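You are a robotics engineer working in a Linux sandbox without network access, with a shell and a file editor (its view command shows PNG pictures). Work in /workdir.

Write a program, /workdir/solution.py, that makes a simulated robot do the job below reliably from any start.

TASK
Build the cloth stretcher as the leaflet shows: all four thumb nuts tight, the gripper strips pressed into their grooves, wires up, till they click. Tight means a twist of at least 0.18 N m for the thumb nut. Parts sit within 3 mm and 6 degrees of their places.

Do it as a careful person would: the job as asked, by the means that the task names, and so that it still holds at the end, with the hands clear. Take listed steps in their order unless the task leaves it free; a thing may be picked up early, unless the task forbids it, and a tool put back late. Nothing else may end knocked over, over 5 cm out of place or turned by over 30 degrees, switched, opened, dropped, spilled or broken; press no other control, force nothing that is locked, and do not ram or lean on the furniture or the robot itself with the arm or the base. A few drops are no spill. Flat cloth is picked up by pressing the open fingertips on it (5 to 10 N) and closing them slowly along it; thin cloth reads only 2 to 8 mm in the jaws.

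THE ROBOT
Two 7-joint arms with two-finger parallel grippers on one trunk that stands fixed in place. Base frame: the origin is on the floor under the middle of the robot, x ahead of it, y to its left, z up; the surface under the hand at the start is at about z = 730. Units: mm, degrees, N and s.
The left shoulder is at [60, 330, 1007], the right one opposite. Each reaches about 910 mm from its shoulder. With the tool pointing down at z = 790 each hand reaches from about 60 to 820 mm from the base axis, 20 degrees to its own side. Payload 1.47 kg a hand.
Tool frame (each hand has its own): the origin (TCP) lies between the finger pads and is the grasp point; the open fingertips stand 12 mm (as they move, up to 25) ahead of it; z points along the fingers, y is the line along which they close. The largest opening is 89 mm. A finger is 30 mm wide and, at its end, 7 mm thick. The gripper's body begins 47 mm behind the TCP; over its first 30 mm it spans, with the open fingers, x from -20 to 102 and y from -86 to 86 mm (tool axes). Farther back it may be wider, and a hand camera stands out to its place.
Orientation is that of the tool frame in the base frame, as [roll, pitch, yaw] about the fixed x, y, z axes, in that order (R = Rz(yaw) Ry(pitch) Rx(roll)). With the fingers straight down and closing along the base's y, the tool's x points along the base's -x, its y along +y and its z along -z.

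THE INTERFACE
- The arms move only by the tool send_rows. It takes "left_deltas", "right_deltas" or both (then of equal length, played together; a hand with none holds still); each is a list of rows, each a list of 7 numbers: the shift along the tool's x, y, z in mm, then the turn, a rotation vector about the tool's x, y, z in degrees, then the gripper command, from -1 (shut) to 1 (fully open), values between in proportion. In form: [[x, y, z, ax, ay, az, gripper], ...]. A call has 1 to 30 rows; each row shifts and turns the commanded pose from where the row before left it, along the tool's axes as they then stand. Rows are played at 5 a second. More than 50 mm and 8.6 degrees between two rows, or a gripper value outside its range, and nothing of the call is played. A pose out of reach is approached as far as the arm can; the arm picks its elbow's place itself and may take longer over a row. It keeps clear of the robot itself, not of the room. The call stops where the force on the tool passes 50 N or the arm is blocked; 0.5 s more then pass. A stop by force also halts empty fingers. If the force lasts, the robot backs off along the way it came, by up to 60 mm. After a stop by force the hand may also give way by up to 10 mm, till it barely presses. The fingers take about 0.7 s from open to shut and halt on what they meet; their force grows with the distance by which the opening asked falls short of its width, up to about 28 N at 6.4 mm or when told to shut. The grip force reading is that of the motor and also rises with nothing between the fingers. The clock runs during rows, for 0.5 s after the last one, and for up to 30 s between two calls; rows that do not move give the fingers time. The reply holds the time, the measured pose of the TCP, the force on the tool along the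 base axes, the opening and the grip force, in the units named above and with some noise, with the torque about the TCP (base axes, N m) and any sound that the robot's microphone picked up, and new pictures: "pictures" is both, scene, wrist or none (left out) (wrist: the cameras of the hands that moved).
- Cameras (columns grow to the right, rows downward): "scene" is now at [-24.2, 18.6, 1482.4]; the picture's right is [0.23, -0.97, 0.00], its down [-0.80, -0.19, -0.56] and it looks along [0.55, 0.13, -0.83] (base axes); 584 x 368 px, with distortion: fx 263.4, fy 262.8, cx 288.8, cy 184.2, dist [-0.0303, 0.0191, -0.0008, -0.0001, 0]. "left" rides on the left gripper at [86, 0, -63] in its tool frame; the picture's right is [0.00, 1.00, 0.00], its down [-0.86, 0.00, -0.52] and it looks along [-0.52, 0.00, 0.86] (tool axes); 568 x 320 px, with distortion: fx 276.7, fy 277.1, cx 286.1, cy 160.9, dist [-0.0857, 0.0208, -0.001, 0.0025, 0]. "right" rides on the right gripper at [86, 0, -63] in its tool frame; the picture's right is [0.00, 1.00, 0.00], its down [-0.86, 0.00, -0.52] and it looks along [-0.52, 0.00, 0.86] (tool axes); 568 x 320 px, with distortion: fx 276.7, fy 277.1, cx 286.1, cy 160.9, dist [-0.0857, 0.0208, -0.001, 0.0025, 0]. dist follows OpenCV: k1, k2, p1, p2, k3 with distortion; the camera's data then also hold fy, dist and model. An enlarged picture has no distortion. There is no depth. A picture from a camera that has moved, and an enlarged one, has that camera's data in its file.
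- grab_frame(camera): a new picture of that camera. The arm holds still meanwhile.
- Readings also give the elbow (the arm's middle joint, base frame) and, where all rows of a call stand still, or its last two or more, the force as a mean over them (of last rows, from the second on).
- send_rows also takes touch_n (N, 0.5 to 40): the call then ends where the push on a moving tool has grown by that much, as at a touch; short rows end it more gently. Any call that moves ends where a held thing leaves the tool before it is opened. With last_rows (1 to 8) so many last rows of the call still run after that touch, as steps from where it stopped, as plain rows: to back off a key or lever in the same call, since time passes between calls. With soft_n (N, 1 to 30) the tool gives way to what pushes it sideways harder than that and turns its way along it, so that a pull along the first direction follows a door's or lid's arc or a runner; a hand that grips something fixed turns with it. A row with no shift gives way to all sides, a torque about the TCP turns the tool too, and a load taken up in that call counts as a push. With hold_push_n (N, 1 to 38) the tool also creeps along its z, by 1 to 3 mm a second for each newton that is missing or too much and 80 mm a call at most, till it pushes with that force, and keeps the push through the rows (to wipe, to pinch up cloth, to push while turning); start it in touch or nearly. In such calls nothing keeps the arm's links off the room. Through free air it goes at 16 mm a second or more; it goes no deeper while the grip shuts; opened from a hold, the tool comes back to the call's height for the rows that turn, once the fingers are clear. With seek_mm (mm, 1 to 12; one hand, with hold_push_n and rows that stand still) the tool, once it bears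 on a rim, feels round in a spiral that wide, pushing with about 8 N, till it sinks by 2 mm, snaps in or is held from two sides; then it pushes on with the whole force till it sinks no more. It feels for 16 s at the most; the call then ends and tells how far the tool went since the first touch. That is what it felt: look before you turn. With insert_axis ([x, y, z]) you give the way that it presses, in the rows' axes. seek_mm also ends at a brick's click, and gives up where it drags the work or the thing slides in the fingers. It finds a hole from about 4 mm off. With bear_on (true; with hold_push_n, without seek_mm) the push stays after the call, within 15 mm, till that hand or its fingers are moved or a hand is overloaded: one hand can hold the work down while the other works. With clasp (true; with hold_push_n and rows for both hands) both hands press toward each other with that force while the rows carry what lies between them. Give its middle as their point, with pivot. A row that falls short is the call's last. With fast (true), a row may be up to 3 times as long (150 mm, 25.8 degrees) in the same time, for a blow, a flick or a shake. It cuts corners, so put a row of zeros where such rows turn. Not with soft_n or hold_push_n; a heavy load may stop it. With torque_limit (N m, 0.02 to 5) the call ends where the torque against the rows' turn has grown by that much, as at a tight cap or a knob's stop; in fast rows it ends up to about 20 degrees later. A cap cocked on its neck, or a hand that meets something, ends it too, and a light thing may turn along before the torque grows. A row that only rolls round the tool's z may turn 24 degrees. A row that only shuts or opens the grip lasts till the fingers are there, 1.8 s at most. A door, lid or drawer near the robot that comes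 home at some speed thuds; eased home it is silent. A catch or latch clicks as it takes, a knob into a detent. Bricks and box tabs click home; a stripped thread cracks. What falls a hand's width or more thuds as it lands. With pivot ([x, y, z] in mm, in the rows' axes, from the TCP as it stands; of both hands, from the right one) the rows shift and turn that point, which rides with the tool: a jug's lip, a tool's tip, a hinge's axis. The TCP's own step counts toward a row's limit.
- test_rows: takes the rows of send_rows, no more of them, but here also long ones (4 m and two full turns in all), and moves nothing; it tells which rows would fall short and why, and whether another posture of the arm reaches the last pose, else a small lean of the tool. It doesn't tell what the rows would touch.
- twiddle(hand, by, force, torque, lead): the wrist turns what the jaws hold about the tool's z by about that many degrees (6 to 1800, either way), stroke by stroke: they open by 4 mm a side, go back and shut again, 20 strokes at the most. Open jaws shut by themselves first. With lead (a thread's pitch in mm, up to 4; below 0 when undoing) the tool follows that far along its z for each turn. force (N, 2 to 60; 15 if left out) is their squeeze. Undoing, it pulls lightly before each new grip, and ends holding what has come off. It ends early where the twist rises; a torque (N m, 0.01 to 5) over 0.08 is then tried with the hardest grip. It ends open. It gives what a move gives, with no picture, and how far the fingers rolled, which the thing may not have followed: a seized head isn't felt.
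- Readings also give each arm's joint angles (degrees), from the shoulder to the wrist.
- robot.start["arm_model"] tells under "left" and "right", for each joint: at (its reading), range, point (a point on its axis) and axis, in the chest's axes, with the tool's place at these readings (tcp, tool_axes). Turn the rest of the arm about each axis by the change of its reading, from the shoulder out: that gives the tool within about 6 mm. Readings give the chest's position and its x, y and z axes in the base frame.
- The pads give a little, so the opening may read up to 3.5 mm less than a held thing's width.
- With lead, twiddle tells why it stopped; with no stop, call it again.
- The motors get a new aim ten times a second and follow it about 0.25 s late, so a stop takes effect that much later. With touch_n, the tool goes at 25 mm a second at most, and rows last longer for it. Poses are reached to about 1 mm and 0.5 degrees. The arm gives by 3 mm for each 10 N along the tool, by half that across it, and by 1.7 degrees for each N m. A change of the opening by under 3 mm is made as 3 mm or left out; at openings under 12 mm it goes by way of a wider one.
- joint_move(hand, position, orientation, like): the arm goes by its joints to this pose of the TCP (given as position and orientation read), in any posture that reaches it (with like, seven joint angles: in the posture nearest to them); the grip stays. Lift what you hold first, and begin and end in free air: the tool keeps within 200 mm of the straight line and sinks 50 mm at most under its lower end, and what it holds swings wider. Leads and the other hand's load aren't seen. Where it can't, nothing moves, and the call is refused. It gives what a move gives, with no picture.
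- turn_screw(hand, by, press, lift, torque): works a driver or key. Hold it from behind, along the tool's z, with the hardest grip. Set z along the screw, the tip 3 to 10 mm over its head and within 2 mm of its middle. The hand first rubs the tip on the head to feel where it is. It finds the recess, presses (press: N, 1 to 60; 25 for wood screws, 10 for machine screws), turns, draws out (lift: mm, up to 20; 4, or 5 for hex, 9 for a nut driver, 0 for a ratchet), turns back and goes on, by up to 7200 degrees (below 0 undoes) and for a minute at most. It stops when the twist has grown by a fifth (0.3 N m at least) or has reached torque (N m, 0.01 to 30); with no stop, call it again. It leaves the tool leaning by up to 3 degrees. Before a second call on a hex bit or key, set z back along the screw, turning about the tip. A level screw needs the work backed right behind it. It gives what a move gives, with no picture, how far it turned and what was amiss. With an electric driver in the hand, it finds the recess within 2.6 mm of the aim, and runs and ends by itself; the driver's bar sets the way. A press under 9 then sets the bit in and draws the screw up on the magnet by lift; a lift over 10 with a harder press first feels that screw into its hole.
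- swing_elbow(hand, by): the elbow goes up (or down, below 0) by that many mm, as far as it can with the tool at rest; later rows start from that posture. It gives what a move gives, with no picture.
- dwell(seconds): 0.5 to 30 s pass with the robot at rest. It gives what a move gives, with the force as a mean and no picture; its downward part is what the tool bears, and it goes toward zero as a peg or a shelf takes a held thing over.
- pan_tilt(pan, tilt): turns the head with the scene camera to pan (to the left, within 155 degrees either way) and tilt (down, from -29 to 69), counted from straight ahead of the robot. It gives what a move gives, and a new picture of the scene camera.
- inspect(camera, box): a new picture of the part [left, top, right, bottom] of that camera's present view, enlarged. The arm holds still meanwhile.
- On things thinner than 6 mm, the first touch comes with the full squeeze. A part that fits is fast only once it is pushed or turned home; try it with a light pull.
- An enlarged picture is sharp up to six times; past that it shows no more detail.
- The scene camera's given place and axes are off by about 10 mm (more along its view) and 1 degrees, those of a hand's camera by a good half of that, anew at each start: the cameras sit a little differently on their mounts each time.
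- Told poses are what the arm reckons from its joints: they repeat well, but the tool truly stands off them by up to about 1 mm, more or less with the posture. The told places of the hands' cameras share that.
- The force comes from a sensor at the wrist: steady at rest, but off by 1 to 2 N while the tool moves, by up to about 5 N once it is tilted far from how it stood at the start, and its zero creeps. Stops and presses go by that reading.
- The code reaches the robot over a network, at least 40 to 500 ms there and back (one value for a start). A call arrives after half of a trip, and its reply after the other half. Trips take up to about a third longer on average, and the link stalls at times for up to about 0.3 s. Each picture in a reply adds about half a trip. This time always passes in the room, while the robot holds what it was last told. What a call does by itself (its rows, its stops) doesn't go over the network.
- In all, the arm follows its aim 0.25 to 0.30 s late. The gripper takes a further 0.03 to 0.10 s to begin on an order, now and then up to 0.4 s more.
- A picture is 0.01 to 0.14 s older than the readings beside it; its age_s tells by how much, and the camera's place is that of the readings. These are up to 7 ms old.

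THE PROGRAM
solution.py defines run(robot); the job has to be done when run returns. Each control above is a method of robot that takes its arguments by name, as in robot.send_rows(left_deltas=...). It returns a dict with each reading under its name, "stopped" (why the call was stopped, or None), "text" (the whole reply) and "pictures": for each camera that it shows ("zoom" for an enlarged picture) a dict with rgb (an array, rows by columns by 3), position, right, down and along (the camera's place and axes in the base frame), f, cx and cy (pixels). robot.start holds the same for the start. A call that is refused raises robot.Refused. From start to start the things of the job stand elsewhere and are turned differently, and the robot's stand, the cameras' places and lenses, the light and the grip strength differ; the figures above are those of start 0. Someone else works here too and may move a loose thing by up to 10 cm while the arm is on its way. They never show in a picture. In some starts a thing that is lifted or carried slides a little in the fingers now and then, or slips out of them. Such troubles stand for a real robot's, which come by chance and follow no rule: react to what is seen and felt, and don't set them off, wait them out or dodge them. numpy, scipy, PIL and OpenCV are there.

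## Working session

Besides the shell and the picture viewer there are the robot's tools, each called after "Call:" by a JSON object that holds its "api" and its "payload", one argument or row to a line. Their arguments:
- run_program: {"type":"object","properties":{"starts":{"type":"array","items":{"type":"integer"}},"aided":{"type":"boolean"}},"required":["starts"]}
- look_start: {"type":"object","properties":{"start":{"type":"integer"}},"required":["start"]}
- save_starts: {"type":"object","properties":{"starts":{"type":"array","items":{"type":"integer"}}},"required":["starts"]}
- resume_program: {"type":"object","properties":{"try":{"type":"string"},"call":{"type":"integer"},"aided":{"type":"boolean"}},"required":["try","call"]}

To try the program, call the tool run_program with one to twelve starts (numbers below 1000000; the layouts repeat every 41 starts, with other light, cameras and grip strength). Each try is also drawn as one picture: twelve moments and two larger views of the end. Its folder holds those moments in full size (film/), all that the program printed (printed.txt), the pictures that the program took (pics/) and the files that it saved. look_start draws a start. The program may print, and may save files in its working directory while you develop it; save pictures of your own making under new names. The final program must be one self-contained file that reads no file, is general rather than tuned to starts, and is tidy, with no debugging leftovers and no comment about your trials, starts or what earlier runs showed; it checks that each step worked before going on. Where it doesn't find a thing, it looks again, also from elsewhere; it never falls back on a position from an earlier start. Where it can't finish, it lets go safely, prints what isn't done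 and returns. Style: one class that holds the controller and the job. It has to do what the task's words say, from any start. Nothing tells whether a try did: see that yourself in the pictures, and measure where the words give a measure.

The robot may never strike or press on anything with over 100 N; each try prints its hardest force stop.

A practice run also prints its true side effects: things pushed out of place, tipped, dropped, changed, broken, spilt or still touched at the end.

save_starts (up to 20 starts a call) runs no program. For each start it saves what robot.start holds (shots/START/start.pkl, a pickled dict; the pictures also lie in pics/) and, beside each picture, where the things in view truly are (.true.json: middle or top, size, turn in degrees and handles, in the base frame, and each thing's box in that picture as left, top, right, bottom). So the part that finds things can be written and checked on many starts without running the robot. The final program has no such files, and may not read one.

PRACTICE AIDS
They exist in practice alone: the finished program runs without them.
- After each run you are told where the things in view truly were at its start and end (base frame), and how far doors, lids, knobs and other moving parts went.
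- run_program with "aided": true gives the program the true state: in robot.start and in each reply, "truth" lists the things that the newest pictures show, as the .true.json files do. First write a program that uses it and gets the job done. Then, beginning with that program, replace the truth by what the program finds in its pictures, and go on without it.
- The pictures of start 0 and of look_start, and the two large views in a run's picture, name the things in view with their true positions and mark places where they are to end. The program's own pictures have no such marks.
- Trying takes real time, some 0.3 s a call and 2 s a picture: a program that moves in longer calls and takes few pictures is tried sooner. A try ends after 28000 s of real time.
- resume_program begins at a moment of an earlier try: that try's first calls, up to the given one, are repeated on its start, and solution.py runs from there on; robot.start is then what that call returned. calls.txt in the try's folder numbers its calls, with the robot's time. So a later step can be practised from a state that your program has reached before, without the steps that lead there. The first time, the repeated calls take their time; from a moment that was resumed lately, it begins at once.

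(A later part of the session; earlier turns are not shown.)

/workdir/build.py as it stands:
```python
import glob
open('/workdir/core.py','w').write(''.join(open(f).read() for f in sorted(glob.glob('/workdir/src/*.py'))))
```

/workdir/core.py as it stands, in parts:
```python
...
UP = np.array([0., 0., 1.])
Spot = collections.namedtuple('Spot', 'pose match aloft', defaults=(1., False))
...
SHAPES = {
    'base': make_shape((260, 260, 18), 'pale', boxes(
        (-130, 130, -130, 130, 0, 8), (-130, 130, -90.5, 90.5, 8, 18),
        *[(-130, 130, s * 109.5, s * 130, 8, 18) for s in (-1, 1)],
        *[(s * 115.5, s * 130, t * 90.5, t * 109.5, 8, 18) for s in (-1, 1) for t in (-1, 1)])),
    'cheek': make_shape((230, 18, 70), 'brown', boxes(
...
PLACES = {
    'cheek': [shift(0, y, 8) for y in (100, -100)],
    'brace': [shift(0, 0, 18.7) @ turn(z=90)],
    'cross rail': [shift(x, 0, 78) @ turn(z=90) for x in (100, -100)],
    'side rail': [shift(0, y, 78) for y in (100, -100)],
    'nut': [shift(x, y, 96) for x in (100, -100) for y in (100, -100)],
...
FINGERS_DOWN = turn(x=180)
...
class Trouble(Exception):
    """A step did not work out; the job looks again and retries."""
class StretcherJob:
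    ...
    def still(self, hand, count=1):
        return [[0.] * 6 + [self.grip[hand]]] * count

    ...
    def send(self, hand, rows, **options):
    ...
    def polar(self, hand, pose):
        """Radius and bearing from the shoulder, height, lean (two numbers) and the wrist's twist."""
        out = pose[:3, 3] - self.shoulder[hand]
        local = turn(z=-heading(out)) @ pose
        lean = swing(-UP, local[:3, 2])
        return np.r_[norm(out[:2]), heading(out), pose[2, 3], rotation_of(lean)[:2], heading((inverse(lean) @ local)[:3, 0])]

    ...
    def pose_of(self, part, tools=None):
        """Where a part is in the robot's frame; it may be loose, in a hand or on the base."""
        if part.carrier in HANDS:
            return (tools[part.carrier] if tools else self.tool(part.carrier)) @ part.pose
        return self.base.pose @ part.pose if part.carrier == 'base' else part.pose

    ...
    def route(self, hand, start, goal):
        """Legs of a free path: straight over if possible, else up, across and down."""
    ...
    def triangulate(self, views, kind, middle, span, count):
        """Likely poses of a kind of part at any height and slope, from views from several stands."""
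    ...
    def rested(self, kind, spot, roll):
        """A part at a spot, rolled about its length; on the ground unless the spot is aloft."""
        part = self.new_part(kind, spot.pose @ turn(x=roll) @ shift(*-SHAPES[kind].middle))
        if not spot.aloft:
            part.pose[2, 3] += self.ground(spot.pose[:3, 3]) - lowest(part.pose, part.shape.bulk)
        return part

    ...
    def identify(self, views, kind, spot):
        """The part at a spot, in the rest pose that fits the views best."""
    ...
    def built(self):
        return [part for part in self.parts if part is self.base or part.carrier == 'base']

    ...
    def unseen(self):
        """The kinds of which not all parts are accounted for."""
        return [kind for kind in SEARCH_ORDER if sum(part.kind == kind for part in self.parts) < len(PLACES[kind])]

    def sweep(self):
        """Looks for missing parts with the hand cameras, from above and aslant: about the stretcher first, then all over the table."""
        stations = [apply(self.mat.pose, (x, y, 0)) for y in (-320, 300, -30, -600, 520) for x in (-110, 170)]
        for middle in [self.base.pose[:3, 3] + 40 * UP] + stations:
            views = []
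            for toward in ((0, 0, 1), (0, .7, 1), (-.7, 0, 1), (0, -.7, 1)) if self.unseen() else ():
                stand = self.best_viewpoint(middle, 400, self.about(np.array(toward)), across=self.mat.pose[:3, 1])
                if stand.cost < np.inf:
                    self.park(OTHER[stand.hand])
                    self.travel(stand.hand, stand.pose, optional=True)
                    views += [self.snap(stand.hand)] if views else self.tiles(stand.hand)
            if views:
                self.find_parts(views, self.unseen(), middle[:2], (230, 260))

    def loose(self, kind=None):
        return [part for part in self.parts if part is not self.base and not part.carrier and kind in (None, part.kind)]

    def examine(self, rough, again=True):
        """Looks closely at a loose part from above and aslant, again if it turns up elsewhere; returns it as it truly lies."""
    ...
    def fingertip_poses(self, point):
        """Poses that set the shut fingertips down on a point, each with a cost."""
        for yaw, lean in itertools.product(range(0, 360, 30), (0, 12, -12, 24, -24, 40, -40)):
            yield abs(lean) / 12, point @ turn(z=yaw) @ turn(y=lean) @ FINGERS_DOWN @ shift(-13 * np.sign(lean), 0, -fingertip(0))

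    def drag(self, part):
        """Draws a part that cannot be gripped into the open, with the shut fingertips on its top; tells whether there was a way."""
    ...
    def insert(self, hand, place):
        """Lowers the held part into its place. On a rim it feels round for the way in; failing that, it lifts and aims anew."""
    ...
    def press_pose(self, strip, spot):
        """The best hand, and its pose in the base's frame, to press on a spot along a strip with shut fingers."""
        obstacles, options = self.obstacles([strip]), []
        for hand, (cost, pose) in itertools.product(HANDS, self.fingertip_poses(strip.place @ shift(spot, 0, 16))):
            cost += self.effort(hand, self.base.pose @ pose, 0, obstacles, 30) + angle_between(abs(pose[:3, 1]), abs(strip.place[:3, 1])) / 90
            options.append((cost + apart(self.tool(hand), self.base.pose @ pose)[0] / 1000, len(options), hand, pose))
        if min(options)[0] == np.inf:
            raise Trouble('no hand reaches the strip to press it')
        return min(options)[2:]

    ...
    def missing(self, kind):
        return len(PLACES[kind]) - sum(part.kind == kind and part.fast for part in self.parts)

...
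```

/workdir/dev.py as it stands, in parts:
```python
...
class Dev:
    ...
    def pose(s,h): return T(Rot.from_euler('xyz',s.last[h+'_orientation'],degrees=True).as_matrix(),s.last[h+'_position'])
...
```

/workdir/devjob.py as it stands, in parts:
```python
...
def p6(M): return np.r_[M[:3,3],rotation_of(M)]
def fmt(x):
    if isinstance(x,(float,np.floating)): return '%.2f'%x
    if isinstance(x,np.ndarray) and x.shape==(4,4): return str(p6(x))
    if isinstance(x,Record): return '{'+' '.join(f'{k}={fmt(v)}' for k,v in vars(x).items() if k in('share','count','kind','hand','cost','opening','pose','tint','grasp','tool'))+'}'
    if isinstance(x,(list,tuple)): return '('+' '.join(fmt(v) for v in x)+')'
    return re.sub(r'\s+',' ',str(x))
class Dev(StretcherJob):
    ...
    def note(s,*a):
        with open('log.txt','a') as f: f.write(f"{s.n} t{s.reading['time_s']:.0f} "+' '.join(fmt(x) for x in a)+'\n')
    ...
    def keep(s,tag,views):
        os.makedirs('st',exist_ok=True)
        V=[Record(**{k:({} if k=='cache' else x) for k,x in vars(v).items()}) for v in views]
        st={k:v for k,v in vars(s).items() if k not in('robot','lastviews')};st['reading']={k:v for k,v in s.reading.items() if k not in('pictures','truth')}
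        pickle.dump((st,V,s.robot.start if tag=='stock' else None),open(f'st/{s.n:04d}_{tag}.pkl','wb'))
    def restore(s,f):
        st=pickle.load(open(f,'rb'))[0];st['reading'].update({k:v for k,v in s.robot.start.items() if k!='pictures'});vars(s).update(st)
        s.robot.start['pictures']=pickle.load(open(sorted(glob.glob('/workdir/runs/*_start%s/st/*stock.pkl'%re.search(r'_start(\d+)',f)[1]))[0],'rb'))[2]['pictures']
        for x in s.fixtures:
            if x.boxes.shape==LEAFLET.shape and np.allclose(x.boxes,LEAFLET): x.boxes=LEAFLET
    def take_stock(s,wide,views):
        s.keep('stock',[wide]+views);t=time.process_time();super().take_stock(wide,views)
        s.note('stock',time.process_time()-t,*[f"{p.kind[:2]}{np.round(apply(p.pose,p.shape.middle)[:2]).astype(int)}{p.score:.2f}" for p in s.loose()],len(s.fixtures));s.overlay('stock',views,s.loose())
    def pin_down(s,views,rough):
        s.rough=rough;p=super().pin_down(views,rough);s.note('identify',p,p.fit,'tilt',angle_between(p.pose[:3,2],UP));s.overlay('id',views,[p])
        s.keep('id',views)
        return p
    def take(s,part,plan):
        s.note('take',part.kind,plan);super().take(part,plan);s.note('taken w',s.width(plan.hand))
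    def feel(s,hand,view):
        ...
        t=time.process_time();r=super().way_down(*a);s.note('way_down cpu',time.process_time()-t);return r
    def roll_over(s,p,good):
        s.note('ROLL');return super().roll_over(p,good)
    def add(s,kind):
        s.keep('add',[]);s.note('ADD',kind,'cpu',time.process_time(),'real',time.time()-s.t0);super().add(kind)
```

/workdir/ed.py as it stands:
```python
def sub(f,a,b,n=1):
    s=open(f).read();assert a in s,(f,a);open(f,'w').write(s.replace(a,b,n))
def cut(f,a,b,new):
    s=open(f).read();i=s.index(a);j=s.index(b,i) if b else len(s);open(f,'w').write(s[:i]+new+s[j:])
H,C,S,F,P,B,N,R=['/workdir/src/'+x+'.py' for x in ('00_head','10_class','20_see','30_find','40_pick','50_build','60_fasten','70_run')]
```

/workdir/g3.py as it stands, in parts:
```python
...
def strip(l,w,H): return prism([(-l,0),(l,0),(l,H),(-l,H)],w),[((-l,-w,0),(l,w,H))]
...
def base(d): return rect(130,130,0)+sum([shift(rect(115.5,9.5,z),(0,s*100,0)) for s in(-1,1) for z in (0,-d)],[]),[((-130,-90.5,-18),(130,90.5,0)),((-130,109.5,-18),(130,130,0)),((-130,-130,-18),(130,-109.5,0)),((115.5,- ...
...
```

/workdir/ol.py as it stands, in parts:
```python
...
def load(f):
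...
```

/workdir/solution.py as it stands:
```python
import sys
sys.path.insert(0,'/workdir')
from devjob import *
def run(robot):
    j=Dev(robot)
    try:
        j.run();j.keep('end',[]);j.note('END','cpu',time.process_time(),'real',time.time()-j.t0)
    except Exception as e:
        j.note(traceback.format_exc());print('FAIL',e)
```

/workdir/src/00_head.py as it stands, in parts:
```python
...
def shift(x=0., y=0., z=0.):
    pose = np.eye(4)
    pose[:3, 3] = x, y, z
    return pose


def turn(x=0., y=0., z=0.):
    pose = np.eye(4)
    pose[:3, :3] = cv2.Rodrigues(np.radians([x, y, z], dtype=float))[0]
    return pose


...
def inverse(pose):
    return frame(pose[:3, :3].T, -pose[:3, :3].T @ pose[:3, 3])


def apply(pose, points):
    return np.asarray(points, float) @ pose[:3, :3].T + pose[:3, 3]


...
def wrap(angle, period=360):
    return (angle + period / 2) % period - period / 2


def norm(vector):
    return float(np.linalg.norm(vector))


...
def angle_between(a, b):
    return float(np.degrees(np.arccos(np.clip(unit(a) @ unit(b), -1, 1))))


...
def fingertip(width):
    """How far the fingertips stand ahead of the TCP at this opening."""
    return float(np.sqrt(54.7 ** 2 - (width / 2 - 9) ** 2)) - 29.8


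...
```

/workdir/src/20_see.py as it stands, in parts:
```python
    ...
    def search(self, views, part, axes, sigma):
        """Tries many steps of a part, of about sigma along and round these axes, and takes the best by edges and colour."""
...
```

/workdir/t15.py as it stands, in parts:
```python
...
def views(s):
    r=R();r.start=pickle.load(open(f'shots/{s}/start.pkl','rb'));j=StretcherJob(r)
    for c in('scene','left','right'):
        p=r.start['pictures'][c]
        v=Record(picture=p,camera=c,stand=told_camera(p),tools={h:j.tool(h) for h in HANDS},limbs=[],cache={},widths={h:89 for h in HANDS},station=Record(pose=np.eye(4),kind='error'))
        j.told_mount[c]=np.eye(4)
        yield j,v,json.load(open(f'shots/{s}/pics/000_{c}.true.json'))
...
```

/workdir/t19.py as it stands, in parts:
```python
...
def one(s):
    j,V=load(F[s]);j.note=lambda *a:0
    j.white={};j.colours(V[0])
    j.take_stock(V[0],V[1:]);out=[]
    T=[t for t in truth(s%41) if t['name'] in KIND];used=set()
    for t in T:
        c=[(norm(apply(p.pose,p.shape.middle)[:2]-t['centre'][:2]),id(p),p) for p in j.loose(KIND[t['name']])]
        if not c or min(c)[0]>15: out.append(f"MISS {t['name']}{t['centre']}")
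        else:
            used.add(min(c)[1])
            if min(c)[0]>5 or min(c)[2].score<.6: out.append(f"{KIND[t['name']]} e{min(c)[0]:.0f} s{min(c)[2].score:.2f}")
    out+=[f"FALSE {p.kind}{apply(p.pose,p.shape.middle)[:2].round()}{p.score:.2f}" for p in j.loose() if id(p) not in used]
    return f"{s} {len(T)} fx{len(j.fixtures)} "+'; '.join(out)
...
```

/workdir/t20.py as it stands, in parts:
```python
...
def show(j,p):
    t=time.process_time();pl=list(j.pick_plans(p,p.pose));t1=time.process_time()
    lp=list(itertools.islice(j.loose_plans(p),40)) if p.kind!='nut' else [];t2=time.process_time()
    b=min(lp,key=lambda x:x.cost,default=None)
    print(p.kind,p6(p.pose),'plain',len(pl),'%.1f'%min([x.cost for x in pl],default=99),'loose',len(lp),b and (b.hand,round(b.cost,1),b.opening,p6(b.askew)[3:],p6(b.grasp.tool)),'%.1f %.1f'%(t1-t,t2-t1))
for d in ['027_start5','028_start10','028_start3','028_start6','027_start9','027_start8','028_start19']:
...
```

```bash
cd /workdir && python3 - <<'E'
from ed import *
sub(P,"yield abs(lean) / 12, point @ turn(z=yaw) @ turn(y=lean) @ FINGERS_DOWN @ shift(-13 * np.sign(lean), 0, -fingertip(0))",
"pose = point @ turn(z=yaw) @ turn(y=lean) @ FINGERS_DOWN @ shift(-13 * np.sign(lean), 0, -fingertip(0))\n            yield abs(lean) / 12 + abs(wrap(yaw, 180)) / 90, pose")
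sub(N," + angle_between(abs(pose[:3, 1]), abs(strip.place[:3, 1])) / 90","")
sub('devjob.py',"        for x in s.fixtures:\n","        for p in s.parts+[s.mat]: p.shape=SHAPES[p.kind]\n        for x in s.fixtures:\n")
sub('devjob.py',"    def roll_over(","""    def drag(s,p):
        s.note('DRAG',p.kind);return super().drag(p)
    def sweep(s):
        if s.unseen(): s.note('SWEEP',s.unseen())
        super().sweep()
    def find_parts(s,views,kinds,middle,span):
        hand=views[0].camera!='scene'
        if hand: s.args=kinds,middle,span;s.keep('sweep',views)
        n=len(s.parts);t=time.process_time();super().find_parts(views,kinds,middle,span)
        if hand: s.note('swept',middle,time.process_time()-t,*[(p,p.score) for p in s.parts[n:]])
    def roll_over(""")
sub('devjob.py',"s.note('take',part.kind,plan)","s.note('take',part.kind,plan.hand,plan.grasp,plan.opening,float(plan.cost),p6(plan.askew)[3:].round())")
sub('t19.py',"j.white={}","j.sweep=lambda:0;j.white={}")
sub('t19.py',"    j.take_stock(","    for v in V: v.station=V[0].station\n    j.take_stock(")
E
python3 build.py; cat > t21.py <<'E'
"""triangulation on built parts"""
from ol import *
for d in sys.argv[1:]:
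    fs=sorted(glob.glob(f'runs/{d}/st/*base.pkl'));done=set()
    for f in fs:
        j,V=load(f)
        if any(j.held.values()) or len({v.camera for v in V})<3: continue
        p=j.built()[-1] if False else max((q for q in j.built() if q is not j.base),key=lambda q:(list(PLACES).index(q.kind),not q.fast),default=None)
        if p is None or p.fast or (p.kind,tuple(p.place[:3,3])) in done: continue
        done.add((p.kind,tuple(p.place[:3,3])))
        P=j.pose_of(p);j.parts=[q for q in j.parts if q is not p];t=time.process_time()
        sp=j.triangulate(V,p.kind,P[:2,3]+(30,20),(200,200),2);t1=time.process_time()
        m=apply(P,p.shape.middle);o=[]
        for s in sp:
            q=j.identify(V,p.kind,s)
            o.append(f"m{s.match:.2f} d{norm(s.pose[:3,3]-m):.0f} a{angle_between(s.pose[:3,0]*np.sign(s.pose[:3,0]@P[:3,0]),P[:3,0]):.0f} -> d{norm(apply(q.pose,q.shape.middle)-m):.1f} t{angle_between(q.pose[:3,2],UP):.0f} s{q.score:.2f}")
        print(f[-13:-9],p.kind,'%.1f %.1f'%(t1-t,time.process_time()-t1),' | '.join(o),flush=True)
E
python3 t21.py 028_start14
```

```text
0101 cheek 0.3 1.5 m0.59 d68 a26 -> d74.3 t86 s0.17 | m0.54 d134 a26 -> d126.1 t23 s0.33
0132 cheek 0.3 1.7 m0.62 d44 a68 -> d40.5 t111 s0.25 | m0.58 d89 a66 -> d88.6 t116 s0.42
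0170 brace 0.3 1.0 m0.58 d206 a33 -> d204.5 t92 s0.15 | m0.43 d117 a31 -> d117.2 t92 s0.42
0201 cross rail 0.3 1.5 m0.67 d218 a90 -> d222.8 t39 s0.61 | m0.65 d147 a90 -> d137.8 t129 s0.46
0232 cross rail 0.3 2.0 m0.57 d191 a39 -> d189.4 t140 s0.30 | m0.51 d107 a28 -> d101.3 t46 s0.42
0263 side rail 0.3 2.2 m0.57 d45 a2 -> d54.7 t96 s0.49 | m0.44 d47 a3 -> d51.7 t91 s0.58
0300 side rail 0.3 2.2 m0.62 d30 a3 -> d23.6 t178 s0.43 | m0.58 d80 a62 -> d76.5 t61 s0.47
0426 nut 0.2 4.3 m0.93 d6 a17 -> d3.2 t177 s0.76 | m0.36 d20 a1 -> d17.6 t96 s0.65
0560 strip 0.2 0.7 m0.75 d1 a0 -> d2.5 t1 s0.88 | m0.66 d97 a55 -> d93.7 t60 s0.00
0621 strip 0.2 1.0 m0.48 d43 a29 -> d50.5 t37 s0.64 | m0.43 d98 a45 -> d109.2 t51 s0.40
0674 strip 0.3 0.8 m0.79 d35 a5 -> d21.2 t21 s0.61 | m0.65 d28 a43 -> d35.2 t91 s0.60
0728 strip 0.2 1.1 m0.71 d45 a4 -> d33.0 t8 s0.65 | m0.62 d15 a3 -> d2.0 t3 s0.83
```

```bash
cd /workdir && python3 - <<'E'
from ed import *
sub(F,"""            if views:
                self.find_parts(views, self.unseen(), middle[:2], (230, 260))
""","""            known = len(self.parts)
            self.find_parts(views, self.unseen() if views else (), middle[:2], (230, 260))
            for part in self.parts[known:]:
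                with contextlib.suppress(Trouble):
                    self.examine(part)
""")
sub('devjob.py',"hand=views[0].camera!='scene'","hand=views and views[0].camera!='scene'")
E
python3 build.py; cat > sol_stress.py <<'E'
import sys
sys.path.insert(0,'/workdir')
from devjob import *
ODDS={'cheek':.08,'brace':.3,'cross rail':.25,'side rail':.25,'nut':.4,'strip':.4}
class Stop(BaseException): pass
class Stress(Dev):
    armed=False
    def fetch(s,kind):
        h=super().fetch(kind);k=(kind,s.missing(kind))
        s.armed=k not in s.seen and s.rng.random()<ODDS[kind];s.seen.add(k);return h
    def travel(s,hand,goal,optional=False):
        if s.armed and s.held[hand]:
            s.armed=False;p=s.held[hand]
            legs=s.route(hand,s.aim[hand],goal)
            if legs:
                rows=[r for leg in legs for r in s.rows(hand,leg,(45,14))]
                k=max(2,int(len(rows)*s.rng.uniform(.45,.95)))
                rows=rows[:k]+[r[:6]+[1.] for r in rows[k:k+1]]
                s.send(hand,rows,fast=True);s.grip[hand]=1.;s.send(hand,s.still(hand,2))
                s.note('DROP',p.kind,'at',apply(inverse(s.base.pose),s.pose_of(p)[:3,3]))
                s.held[hand]=None;s.parts=[q for q in s.parts if q is not p];raise Trouble('dropped on purpose')
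        super().travel(hand,goal,optional)
    def persist(s,done,step,tries): super().persist(done,step,min(tries,8))
    def call(s,c,**a):
        if s.n>1350 or time.time()-s.t0>3000: raise Stop()
        return super().call(c,**a)
def run(robot):
    j=Stress(robot);j.seen=set();j.rng=np.random.default_rng(int(re.search(r'start(\d+)',os.getcwd())[1]))
    try:
        j.run();j.keep('end',[]);j.note('END','cpu',time.process_time(),'real',time.time()-j.t0)
    except Stop: j.note('STOPPED')
    except Exception as e:
        j.note(traceback.format_exc());print('FAIL',e)
E
cp sol_stress.py solution.py; cat > q.py <<'E'
from ol import *
j,V=load(sorted(glob.glob('runs/028_start14/st/*id.pkl'))[-1]);p=j.loose()[0] if j.loose() else None
k=j.spot[1];r=j.rested(k,Spot(j.spot[0]),0)
t=time.process_time();q=j.pin_down(V,r);print(fmt(q),fmt(q.fit),time.process_time()-t)
class Done(Exception): pass
j.parts.append(q)
def tr(h,g,optional=False): print(h,j.polar(h,g))
j.travel=tr;j.zoom_on=lambda *a:V.pop(0);q.sure=False;print(fmt(j.examine(q)))
j.line=lambda h,g,*a,**k:print('line',p6(g))
p=j.loose()[-1];t=time.process_time();print(j.drag(p),time.process_time()-t)
E
python3 q.py
```

```text
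{kind=strip pose=[ 591.97 -298.03  738.11   -0.      0.     -0.16] tint=0.97} {share=0.84 count=178} 0.320494999
right [535.71   7.37 933.11 -30.9    1.82 -93.71]
right [535.1   -7.17 909.25  11.28  -0.78 -79.96]
{kind=strip pose=[ 591.98 -298.04  738.11   -0.      0.     -0.16] tint=0.97}
right [532.95   3.45 825.26   0.     0.    -3.61]
line [ 591.98 -298.04  781.26  180.     -0.25   -0.  ]
line [ 591.98 -298.04  767.26  180.     -0.25   -0.  ]
line [ 610.43 -388.61  913.51 -125.11  119.31    5.51]
line [ 588.7  -394.51  964.08 -125.11  119.31    5.51]
True 0.6181699619999999
```

Call:
{"api": "run_program", "payload": {
  "starts": [41,42,46,49,51,54,55,56,58,60]
}}

```text
start 41: the program ran to its end; ended at 2772 s after 1351 calls; force stops 0; side effects: none; picture: runs/032_start41/film.png
truly, at the start (base frame, mm): side cheek middle [552.0, -38.0, 788.0], turned 0.0 degrees; side cheek middle [552.0, -92.0, 788.0], turned 0.0 degrees; brace middle [552.0, 311.0, 756.0], turned 0.0 degrees; cross rail middle [672.0, 468.0, 747.0], turned -90.0 degrees; cross rail middle [597.0, 468.0, 747.0], turned -90.0 degrees; side rail middle [522.0, 468.0, 747.0], turned -90.0 degrees; side rail middle [408.0, 487.0, 747.0], turned 84.0 degrees; thumb nut middle [667.0, -357.0, 737.0], turned 74.0 degrees; thumb nut middle [451.0, -151.0, 745.0], turned 92.0 degrees; thumb nut middle [762.0, -257.0, 737.0], turned -173.0 degrees; thumb nut middle [704.0, -299.0, 745.0], turned -172.0 degrees; gripper strip middle [640.0, -148.0, 746.0], turned 0.0 degrees; gripper strip middle [640.0, -198.0, 746.0], turned 0.0 degrees; gripper strip middle [401.0, -320.0, 745.0], turned -113.0 degrees; gripper strip middle [408.0, -152.0, 746.0], turned -93.0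 degrees; stretcher base middle [562.0, 140.0, 747.0], turned -90.0 degrees
truly, at the end (base frame, mm): side cheek middle [564.0, 240.0, 796.0], turned 0.0 degrees; side cheek middle [564.0, 41.0, 796.0], turned 0.0 degrees; brace middle [564.0, 140.0, 775.0], turned -90.0 degrees; cross rail middle [464.0, 140.0, 825.0], turned 90.0 degrees; cross rail middle [664.0, 141.0, 825.0], turned -90.0 degrees; side rail middle [565.0, 41.0, 825.0], turned -180.0 degrees; side rail middle [564.0, 241.0, 825.0], turned 0.0 degrees; thumb nut middle [664.0, 241.0, 841.0], turned 5.0 degrees; thumb nut middle [464.0, 40.0, 841.0], turned -81.0 degrees; thumb nut middle [664.0, 41.0, 841.0], turned 89.0 degrees; thumb nut middle [464.0, 240.0, 841.0], turned -146.0 degrees; gripper strip middle [564.0, 241.0, 837.0], turned 0.0 degrees; gripper strip middle [664.0, 145.0, 841.0], turned -88.0 degrees; gripper strip middle [464.0, 140.0, 837.0], turned -90.0 degrees; gripper strip middle [565.0, 41.0, 837.0], turned -180.0 degrees; parts board middle [552.0, 140.0, 740.0], turned -90.0 degrees

start 42: the program ran to its end; ended at 2201 s after 1351 calls; force stops 0; side effects: none; picture: runs/032_start42/film.png
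truly, at the start (base frame, mm): side cheek middle [452.0, -238.0, 788.0], turned 0.0 degrees; side cheek middle [452.0, -292.0, 788.0], turned 0.0 degrees; brace middle [431.0, 111.0, 756.0], turned -4.0 degrees; cross rail middle [620.0, 286.0, 747.0], turned -117.0 degrees; cross rail middle [497.0, 268.0, 747.0], turned -90.0 degrees; side rail middle [422.0, 268.0, 747.0], turned -90.0 degrees; side rail middle [347.0, 268.0, 747.0], turned -90.0 degrees; thumb nut middle [279.0, -164.0, 745.0], turned 41.0 degrees; thumb nut middle [285.0, -413.0, 745.0], turned -169.0 degrees; thumb nut middle [285.0, -272.0, 745.0], turned 180.0 degrees; thumb nut middle [260.0, -331.0, 737.0], turned 75.0 degrees; gripper strip middle [457.0, -353.0, 746.0], turned -2.0 degrees; gripper strip middle [521.0, -391.0, 746.0], turned 2.0 degrees; gripper strip middle [641.0, -540.0, 738.0], turned -139.0 degrees; gripper strip middle [353.0, -551.0, 743.0], turned -75.0 degrees; stretcher base middle [462.0, -60.0, 747.0], turned -90.0 degrees
truly, at the end (base frame, mm): side cheek middle [461.0, 21.0, 796.0], turned -2.0 degrees; side cheek middle [453.0, -179.0, 796.0], turned -2.0 degrees; brace middle [457.0, -79.0, 775.0], turned -92.0 degrees; cross rail middle [389.0, -77.0, 816.0], turned 87.0 degrees; cross rail middle [557.0, -83.0, 825.0], turned 88.0 degrees; side rail middle [422.0, 268.0, 747.0], turned -90.0 degrees; side rail middle [347.0, 268.0, 747.0], turned -90.0 degrees; thumb nut middle [279.0, -164.0, 745.0], turned 41.0 degrees; thumb nut middle [285.0, -413.0, 745.0], turned -169.0 degrees; thumb nut middle [285.0, -272.0, 745.0], turned 180.0 degrees; thumb nut middle [260.0, -331.0, 737.0], turned 75.0 degrees; gripper strip middle [457.0, -353.0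, 746.0], turned -2.0 degrees; gripper strip middle [521.0, -391.0, 746.0], turned 2.0 degrees; gripper strip middle [641.0, -540.0, 738.0], turned -139.0 degrees; gripper strip middle [353.0, -551.0, 743.0], turned -75.0 degrees; stretcher base middle [457.0, -79.0, 747.0], turned -92.0 degrees

start 46: the program ran to its end; ended at 2288 s after 1351 calls; force stops 0; side effects: none; picture: runs/032_start46/film.png
truly, at the start (base frame, mm): side cheek middle [652.0, -188.0, 788.0], turned 0.0 degrees; side cheek middle [652.0, -242.0, 788.0], turned 0.0 degrees; brace middle [652.0, 161.0, 756.0], turned 0.0 degrees; cross rail middle [870.0, 380.0, 744.0], turned 119.0 degrees; cross rail middle [697.0, 318.0, 747.0], turned -90.0 degrees; side rail middle [622.0, 318.0, 747.0], turned -90.0 degrees; side rail middle [547.0, 318.0, 747.0], turned -90.0 degrees; thumb nut middle [464.0, -234.0, 737.0], turned -110.0 degrees; thumb nut middle [909.0, -274.0, 737.0], turned -38.0 degrees; thumb nut middle [505.0, -456.0, 745.0], turned -122.0 degrees; thumb nut middle [691.0, -513.0, 737.0], turned 112.0 degrees; gripper strip middle [740.0, -298.0, 746.0], turned 0.0 degrees; gripper strip middle [740.0, -348.0, 746.0], turned 0.0 degrees; gripper strip middle [487.0, -338.0, 746.0], turned -96.0 degrees; gripper strip middle [831.0, -489.0, 738.0], turned -178.0 degrees; stretcher base middle [662.0, -10.0, 747.0], turned -90.0 degrees
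truly, at the end (base frame, mm): side cheek middle [614.0, -101.0, 796.0], turned 0.0 degrees; side cheek middle [616.0, 99.0, 796.0], turned 0.0 degrees; brace middle [615.0, -1.0, 775.0], turned -90.0 degrees; cross rail middle [693.0, 5.0, 787.0], turned -43.0 degrees; cross rail middle [516.0, 0.0, 825.0], turned 89.0 degrees; side rail middle [622.0, 318.0, 747.0], turned -90.0 degrees; side rail middle [547.0, 318.0, 747.0], turned -90.0 degrees; thumb nut middle [464.0, -234.0, 737.0], turned -110.0 degrees; thumb nut middle [505.0, -456.0, 745.0], turned -122.0 degrees; gripper strip middle [740.0, -298.0, 746.0], turned 0.0 degrees; gripper strip middle [740.0, -348.0, 746.0], turned 0.0 degrees; gripper strip middle [487.0, -338.0, 746.0], turned -96.0 degrees; gripper strip middle [831.0, -489.0, 738.0], turned -178.0 degrees; stretcher base middle [615.0, -1.0, 747.0], turned -90.0 degrees; parts board middle [652.0, -10.0, 740.0], turned -90.0 degrees

start 49: the program ran to its end; ended at 1702 s after 832 calls; force stops 0; side effects: none; picture: runs/032_start49/film.png
truly, at the start (base frame, mm): side cheek middle [402.0, -188.0, 788.0], turned 0.0 degrees; side cheek middle [402.0, -242.0, 788.0], turned 0.0 degrees; brace middle [402.0, 161.0, 756.0], turned 0.0 degrees; cross rail middle [598.0, 287.0, 746.0], turned 6.0 degrees; cross rail middle [447.0, 318.0, 747.0], turned -90.0 degrees; side rail middle [372.0, 318.0, 747.0], turned -90.0 degrees; side rail middle [297.0, 318.0, 747.0], turned -90.0 degrees; thumb nut middle [503.0, -467.0, 741.0], turned -167.0 degrees; thumb nut middle [335.0, -376.0, 745.0], turned -118.0 degrees; thumb nut middle [706.0, -322.0, 737.0], turned 2.0 degrees; thumb nut middle [616.0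, -306.0, 737.0], turned -135.0 degrees; gripper strip middle [490.0, -298.0, 746.0], turned 0.0 degrees; gripper strip middle [455.0, -345.0, 746.0], turned 168.0 degrees; gripper strip middle [210.0, -221.0, 738.0], turned 88.0 degrees; gripper strip middle [390.0, -482.0, 743.0], turned 157.0 degrees; stretcher base middle [412.0, -10.0, 747.0], turned -90.0 degrees
truly, at the end (base frame, mm): side cheek middle [410.0, 93.0, 796.0], turned 0.0 degrees; side cheek middle [410.0, -107.0, 796.0], turned 0.0 degrees; brace middle [410.0, -7.0, 775.0], turned -90.0 degrees; cross rail middle [310.0, -7.0, 825.0], turned -90.0 degrees; cross rail middle [510.0, -6.0, 825.0], turned -90.0 degrees; side rail middle [409.0, -107.0, 825.0], turned -180.0 degrees; side rail middle [410.0, 94.0, 825.0], turned -180.0 degrees; thumb nut middle [498.0, 98.0, 845.0], turned -130.0 degrees; thumb nut middle [510.0, -107.0, 841.0], turned -151.0 degrees; thumb nut middle [310.0, 93.0, 841.0], turned -65.0 degrees; thumb nut middle [310.0, -107.0, 841.0], turned -104.0 degrees; gripper strip middle [490.0, -298.0, 746.0], turned 0.0 degrees; gripper strip middle [455.0, -345.0, 746.0], turned 168.0 degrees; gripper strip middle [210.0, -221.0, 738.0], turned 88.0 degrees; gripper strip middle [390.0, -483.0, 742.0], turned 158.0 degrees; thread reel middle [527.0, -590.0, 751.0], turned -90.0 degrees
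Stopped: no nut lies where one was seen.
Not done: 1 x nut, 4 x strip.

start 51: the program ran to its end; ended at 2488 s after 1351 calls; force stops 0; side effects: none; picture: runs/032_start51/film.png
truly, at the start (base frame, mm): side cheek middle [602.0, -138.0, 788.0], turned 0.0 degrees; side cheek middle [602.0, -192.0, 788.0], turned 0.0 degrees; brace middle [602.0, 211.0, 756.0], turned 0.0 degrees; cross rail middle [799.0, 429.0, 745.0], turned -68.0 degrees; cross rail middle [647.0, 368.0, 747.0], turned -90.0 degrees; side rail middle [589.0, 432.0, 747.0], turned 91.0 degrees; side rail middle [460.0, 447.0, 747.0], turned 101.0 degrees; thumb nut middle [542.0, -482.0, 737.0], turned -117.0 degrees; thumb nut middle [804.0, -310.0, 737.0], turned -71.0 degrees; thumb nut middle [633.0, -463.0, 737.0], turned 66.0 degrees; thumb nut middle [755.0, -162.0, 745.0], turned 141.0 degrees; gripper strip middle [716.0, -247.0, 746.0], turned 179.0 degrees; gripper strip middle [690.0, -298.0, 746.0], turned 0.0 degrees; gripper strip middle [514.0, -248.0, 746.0], turned 0.0 degrees; gripper strip middle [514.0, -298.0, 746.0], turned 0.0 degrees; stretcher base middle [612.0, 40.0, 747.0], turned -90.0 degrees
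truly, at the end (base frame, mm): side cheek middle [612.0, 140.0, 796.0], turned -180.0 degrees; side cheek middle [612.0, -61.0, 796.0], turned 0.0 degrees; brace middle [623.0, 66.0, 801.0], turned -56.0 degrees; cross rail middle [799.0, 429.0, 745.0], turned -68.0 degrees; cross rail middle [647.0, 368.0, 747.0], turned -90.0 degrees; side rail middle [589.0, 432.0, 747.0], turned 91.0 degrees; side rail middle [460.0, 447.0, 747.0], turned 101.0 degrees; thumb nut middle [542.0, -482.0, 737.0], turned -117.0 degrees; thumb nut middle [804.0, -310.0, 737.0], turned -71.0 degrees; thumb nut middle [633.0, -463.0, 737.0], turned 66.0 degrees; thumb nut middle [755.0, -162.0, 745.0], turned 141.0 degrees; gripper strip middle [716.0, -247.0, 746.0], turned 179.0 degrees; gripper strip middle [690.0, -298.0, 746.0], turned 0.0 degrees; gripper strip middle [514.0, -248.0, 746.0], turned 0.0 degrees; gripper strip middle [514.0, -298.0, 746.0], turned 0.0 degrees; thread reel middle [727.0, -540.0, 751.0], turned -90.0 degrees

start 54: the program ran to its end; ended at 2618 s after 1351 calls; force stops 0; side effects: none; picture: runs/032_start54/film.png
truly, at the start (base frame, mm): side cheek middle [652.0, -38.0, 788.0], turned 0.0 degrees; side cheek middle [652.0, -92.0, 788.0], turned 0.0 degrees; brace middle [652.0, 311.0, 756.0], turned 0.0 degrees; cross rail middle [772.0, 468.0, 747.0], turned -90.0 degrees; cross rail middle [697.0, 468.0, 747.0], turned -90.0 degrees; side rail middle [622.0, 468.0, 747.0], turned -90.0 degrees; side rail middle [547.0, 468.0, 747.0], turned -90.0 degrees; thumb nut middle [609.0, -237.0, 745.0], turned -142.0 degrees; thumb nut middle [822.0, -22.0, 745.0], turned 12.0 degrees; thumb nut middle [690.0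, -308.0, 745.0], turned 157.0 degrees; thumb nut middle [594.0, -377.0, 737.0], turned -135.0 degrees; gripper strip middle [740.0, -148.0, 746.0], turned 0.0 degrees; gripper strip middle [740.0, -198.0, 746.0], turned 0.0 degrees; gripper strip middle [484.0, 93.0, 746.0], turned 114.0 degrees; gripper strip middle [564.0, -198.0, 746.0], turned 0.0 degrees; yellow t-shirt middle [665.0, -710.0, 732.0], its own corners (two of the hem, then the upper outer ends) [[483.0, -845.0, 732.0], [483.0, -576.0, 735.0], [753.0, -501.0, 733.0], [753.0, -919.0, 733.0]], the middle of its top edge [826.0, -710.0, 732.0], 100% lying open
truly, at the end (base frame, mm): side cheek middle [667.0, 236.0, 796.0], turned -3.0 degrees; side cheek middle [657.0, 36.0, 796.0], turned -3.0 degrees; brace middle [663.0, 152.0, 834.0], turned 80.0 degrees; cross rail middle [772.0, 468.0, 747.0], turned -90.0 degrees; cross rail middle [697.0, 468.0, 747.0], turned -90.0 degrees; side rail middle [622.0, 468.0, 747.0], turned -90.0 degrees; side rail middle [547.0, 468.0, 747.0], turned -90.0 degrees; thumb nut middle [609.0, -237.0, 745.0], turned -142.0 degrees; thumb nut middle [627.0, -37.0, 745.0], turned -77.0 degrees; thumb nut middle [690.0, -308.0, 745.0], turned 157.0 degrees; thumb nut middle [594.0, -377.0, 737.0], turned -135.0 degrees; gripper strip middle [740.0, -148.0, 746.0], turned 0.0 degrees; gripper strip middle [740.0, -198.0, 746.0], turned 0.0 degrees; gripper strip middle [550.0, -286.0, 746.0], turned 0.0 degrees; gripper strip middle [564.0, -198.0, 746.0], turned 0.0 degrees; thread reel middle [777.0, -440.0, 751.0], turned -90.0 degrees

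start 55: the program ran to its end; ended at 2542 s after 1351 calls; force stops 0; side effects: none; picture: runs/032_start55/film.png
truly, at the start (base frame, mm): side cheek middle [502.0, -138.0, 788.0], turned 0.0 degrees; side cheek middle [502.0, -192.0, 788.0], turned 0.0 degrees; brace middle [502.0, 211.0, 756.0], turned 0.0 degrees; cross rail middle [737.0, 448.0, 739.0], turned -68.0 degrees; cross rail middle [547.0, 368.0, 747.0], turned -90.0 degrees; side rail middle [472.0, 368.0, 747.0], turned -90.0 degrees; side rail middle [372.0, 374.0, 747.0], turned -86.0 degrees; thumb nut middle [451.0, -431.0, 737.0], turned 40.0 degrees; thumb nut middle [640.0, -372.0, 745.0], turned -91.0 degrees; thumb nut middle [552.0, -331.0, 745.0], turned 90.0 degrees; thumb nut middle [440.0, -480.0, 737.0], turned -1.0 degrees; gripper strip middle [590.0, -248.0, 746.0], turned 0.0 degrees; gripper strip middle [590.0, -298.0, 746.0], turned 0.0 degrees; gripper strip middle [352.0, -263.0, 746.0], turned 88.0 degrees; gripper strip middle [319.0, -59.0, 743.0], turned 82.0 degrees; stretcher base middle [512.0, 40.0, 747.0], turned -90.0 degrees
truly, at the end (base frame, mm): side cheek middle [512.0, 145.0, 796.0], turned -2.0 degrees; side cheek middle [504.0, -55.0, 796.0], turned -2.0 degrees; brace middle [522.0, 71.0, 798.0], turned -38.0 degrees; cross rail middle [737.0, 448.0, 739.0], turned -68.0 degrees; cross rail middle [547.0, 368.0, 747.0], turned -90.0 degrees; side rail middle [472.0, 368.0, 747.0], turned -90.0 degrees; side rail middle [372.0, 374.0, 747.0], turned -86.0 degrees; thumb nut middle [451.0, -431.0, 737.0], turned 40.0 degrees; thumb nut middle [640.0, -372.0, 745.0], turned -91.0 degrees; thumb nut middle [552.0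, -331.0, 745.0], turned 90.0 degrees; thumb nut middle [440.0, -480.0, 737.0], turned -1.0 degrees; gripper strip middle [590.0, -248.0, 746.0], turned 0.0 degrees; gripper strip middle [590.0, -298.0, 746.0], turned 0.0 degrees; gripper strip middle [352.0, -263.0, 746.0], turned 88.0 degrees; gripper strip middle [319.0, -59.0, 743.0], turned 82.0 degrees; stretcher base middle [508.0, 45.0, 747.0], turned -92.0 degrees

start 56: the program ran to its end; ended at 2572 s after 1351 calls; force stops 0; side effects: none; picture: runs/032_start56/film.png
truly, at the start (base frame, mm): side cheek middle [502.0, -88.0, 788.0], turned 0.0 degrees; side cheek middle [502.0, -142.0, 788.0], turned 0.0 degrees; brace middle [502.0, 261.0, 756.0], turned 0.0 degrees; cross rail middle [688.0, 437.0, 746.0], turned 61.0 degrees; cross rail middle [547.0, 418.0, 747.0], turned -90.0 degrees; side rail middle [472.0, 418.0, 747.0], turned -90.0 degrees; side rail middle [386.0, 445.0, 747.0], turned 86.0 degrees; thumb nut middle [720.0, -274.0, 737.0], turned -38.0 degrees; thumb nut middle [381.0, -290.0, 745.0], turned 63.0 degrees; thumb nut middle [399.0, -369.0, 741.0], turned 28.0 degrees; thumb nut middle [595.0, -348.0, 745.0], turned -10.0 degrees; gripper strip middle [590.0, -198.0, 746.0], turned 0.0 degrees; gripper strip middle [590.0, -248.0, 746.0], turned 0.0 degrees; gripper strip middle [414.0, -198.0, 746.0], turned 0.0 degrees; gripper strip middle [329.0, -20.0, 746.0], turned 110.0 degrees; stretcher base middle [512.0, 90.0, 747.0], turned -90.0 degrees
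truly, at the end (base frame, mm): side cheek middle [512.0, 190.0, 796.0], turned 0.0 degrees; side cheek middle [512.0, -10.0, 796.0], turned 0.0 degrees; brace middle [512.0, 89.0, 775.0], turned -90.0 degrees; cross rail middle [446.0, 108.0, 825.0], turned -81.0 degrees; cross rail middle [613.0, 89.0, 825.0], turned -90.0 degrees; side rail middle [472.0, 418.0, 747.0], turned -90.0 degrees; side rail middle [386.0, 445.0, 747.0], turned 86.0 degrees; thumb nut middle [720.0, -274.0, 737.0], turned -38.0 degrees; thumb nut middle [381.0, -290.0, 745.0], turned 63.0 degrees; thumb nut middle [399.0, -369.0, 741.0], turned 28.0 degrees; thumb nut middle [595.0, -348.0, 745.0], turned -10.0 degrees; gripper strip middle [590.0, -198.0, 746.0], turned 0.0 degrees; gripper strip middle [590.0, -248.0, 746.0], turned 0.0 degrees; gripper strip middle [414.0, -198.0, 746.0], turned 0.0 degrees; gripper strip middle [329.0, -20.0, 746.0], turned 110.0 degrees; yellow t-shirt middle [516.0, -760.0, 732.0], its own corners (two of the hem, then the upper outer ends) [[333.0, -895.0, 732.0], [334.0, -626.0, 735.0], [603.0, -551.0, 733.0], [603.0, -969.0, 733.0]], the middle of its top edge [676.0, -760.0, 732.0], 100% lying open

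start 58: the program ran to its end; ended at 2024 s after 1351 calls; force stops 0; side effects: none; picture: runs/032_start58/film.png
truly, at the start (base frame, mm): side cheek middle [652.0, -138.0, 788.0], turned 0.0 degrees; side cheek middle [652.0, -192.0, 788.0], turned 0.0 degrees; brace middle [652.0, 211.0, 756.0], turned 0.0 degrees; cross rail middle [809.0, 445.0, 747.0], turned -123.0 degrees; cross rail middle [697.0, 368.0, 747.0], turned -90.0 degrees; side rail middle [622.0, 368.0, 747.0], turned -90.0 degrees; side rail middle [547.0, 368.0, 747.0], turned -90.0 degrees; thumb nut middle [770.0, -442.0, 737.0], turned 47.0 degrees; thumb nut middle [776.0, -341.0, 745.0], turned -85.0 degrees; thumb nut middle [706.0, -468.0, 737.0], turned 143.0 degrees; thumb nut middle [478.0, -351.0, 745.0], turned 111.0 degrees; gripper strip middle [740.0, -248.0, 746.0], turned 0.0 degrees; gripper strip middle [659.0, -320.0, 746.0], turned -178.0 degrees; gripper strip middle [805.0, -383.0, 746.0], turned -3.0 degrees; gripper strip middle [613.0, -456.0, 742.0], turned 63.0 degrees; stretcher base middle [662.0, 40.0, 747.0], turned -90.0 degrees
truly, at the end (base frame, mm): side cheek middle [663.0, -61.0, 796.0], turned 0.0 degrees; side cheek middle [661.0, 139.0, 796.0], turned 0.0 degrees; brace middle [640.0, 44.0, 764.0], turned -22.0 degrees; cross rail middle [809.0, 445.0, 747.0], turned -123.0 degrees; cross rail middle [697.0, 368.0, 747.0], turned -90.0 degrees; side rail middle [622.0, 368.0, 747.0], turned -90.0 degrees; side rail middle [547.0, 368.0, 747.0], turned -90.0 degrees; thumb nut middle [770.0, -442.0, 737.0], turned 47.0 degrees; thumb nut middle [776.0, -341.0, 745.0], turned -85.0 degrees; thumb nut middle [706.0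, -468.0, 737.0], turned 143.0 degrees; thumb nut middle [478.0, -351.0, 745.0], turned 111.0 degrees; gripper strip middle [740.0, -248.0, 746.0], turned 0.0 degrees; gripper strip middle [659.0, -320.0, 746.0], turned -178.0 degrees; gripper strip middle [805.0, -383.0, 746.0], turned -3.0 degrees; gripper strip middle [613.0, -456.0, 742.0], turned 63.0 degrees

start 60: the program ran to its end; ended at 2549 s after 1351 calls; force stops 0; side effects: none; picture: runs/032_start60/film.png
truly, at the start (base frame, mm): side cheek middle [652.0, -188.0, 788.0], turned 0.0 degrees; side cheek middle [652.0, -242.0, 788.0], turned 0.0 degrees; brace middle [652.0, 161.0, 756.0], turned 0.0 degrees; cross rail middle [772.0, 318.0, 747.0], turned -90.0 degrees; cross rail middle [697.0, 318.0, 747.0], turned -90.0 degrees; side rail middle [622.0, 318.0, 747.0], turned -90.0 degrees; side rail middle [547.0, 318.0, 747.0], turned -90.0 degrees; thumb nut middle [610.0, -508.0, 737.0], turned -60.0 degrees; thumb nut middle [598.0, -382.0, 745.0], turned -104.0 degrees; thumb nut middle [807.0, -405.0, 745.0], turned -45.0 degrees; thumb nut middle [599.0, -450.0, 745.0], turned -38.0 degrees; gripper strip middle [740.0, -298.0, 746.0], turned 0.0 degrees; gripper strip middle [740.0, -348.0, 746.0], turned 0.0 degrees; gripper strip middle [533.0, -294.0, 746.0], turned -165.0 degrees; gripper strip middle [499.0, -445.0, 746.0], turned -88.0 degrees; stretcher base middle [662.0, -10.0, 747.0], turned -90.0 degrees
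truly, at the end (base frame, mm): side cheek middle [662.0, -110.0, 796.0], turned 0.0 degrees; side cheek middle [687.0, -77.0, 806.0], turned 3.0 degrees; brace middle [652.0, 173.0, 756.0], turned 0.0 degrees; cross rail middle [772.0, 318.0, 747.0], turned -90.0 degrees; cross rail middle [697.0, 318.0, 747.0], turned -90.0 degrees; side rail middle [622.0, 318.0, 747.0], turned -90.0 degrees; side rail middle [547.0, 318.0, 747.0], turned -90.0 degrees; thumb nut middle [610.0, -508.0, 737.0], turned -60.0 degrees; thumb nut middle [598.0, -382.0, 745.0], turned -104.0 degrees; thumb nut middle [807.0, -405.0, 745.0], turned -45.0 degrees; thumb nut middle [599.0, -450.0, 745.0], turned -38.0 degrees; gripper strip middle [740.0, -298.0, 746.0], turned 0.0 degrees; gripper strip middle [740.0, -348.0, 746.0], turned 0.0 degrees; gripper strip middle [533.0, -294.0, 746.0], turned -165.0 degrees; gripper strip middle [499.0, -445.0, 746.0], turned -88.0 degrees; stretcher leaflet middle [971.0, -4.0, 863.0], turned -86.0 degrees
```

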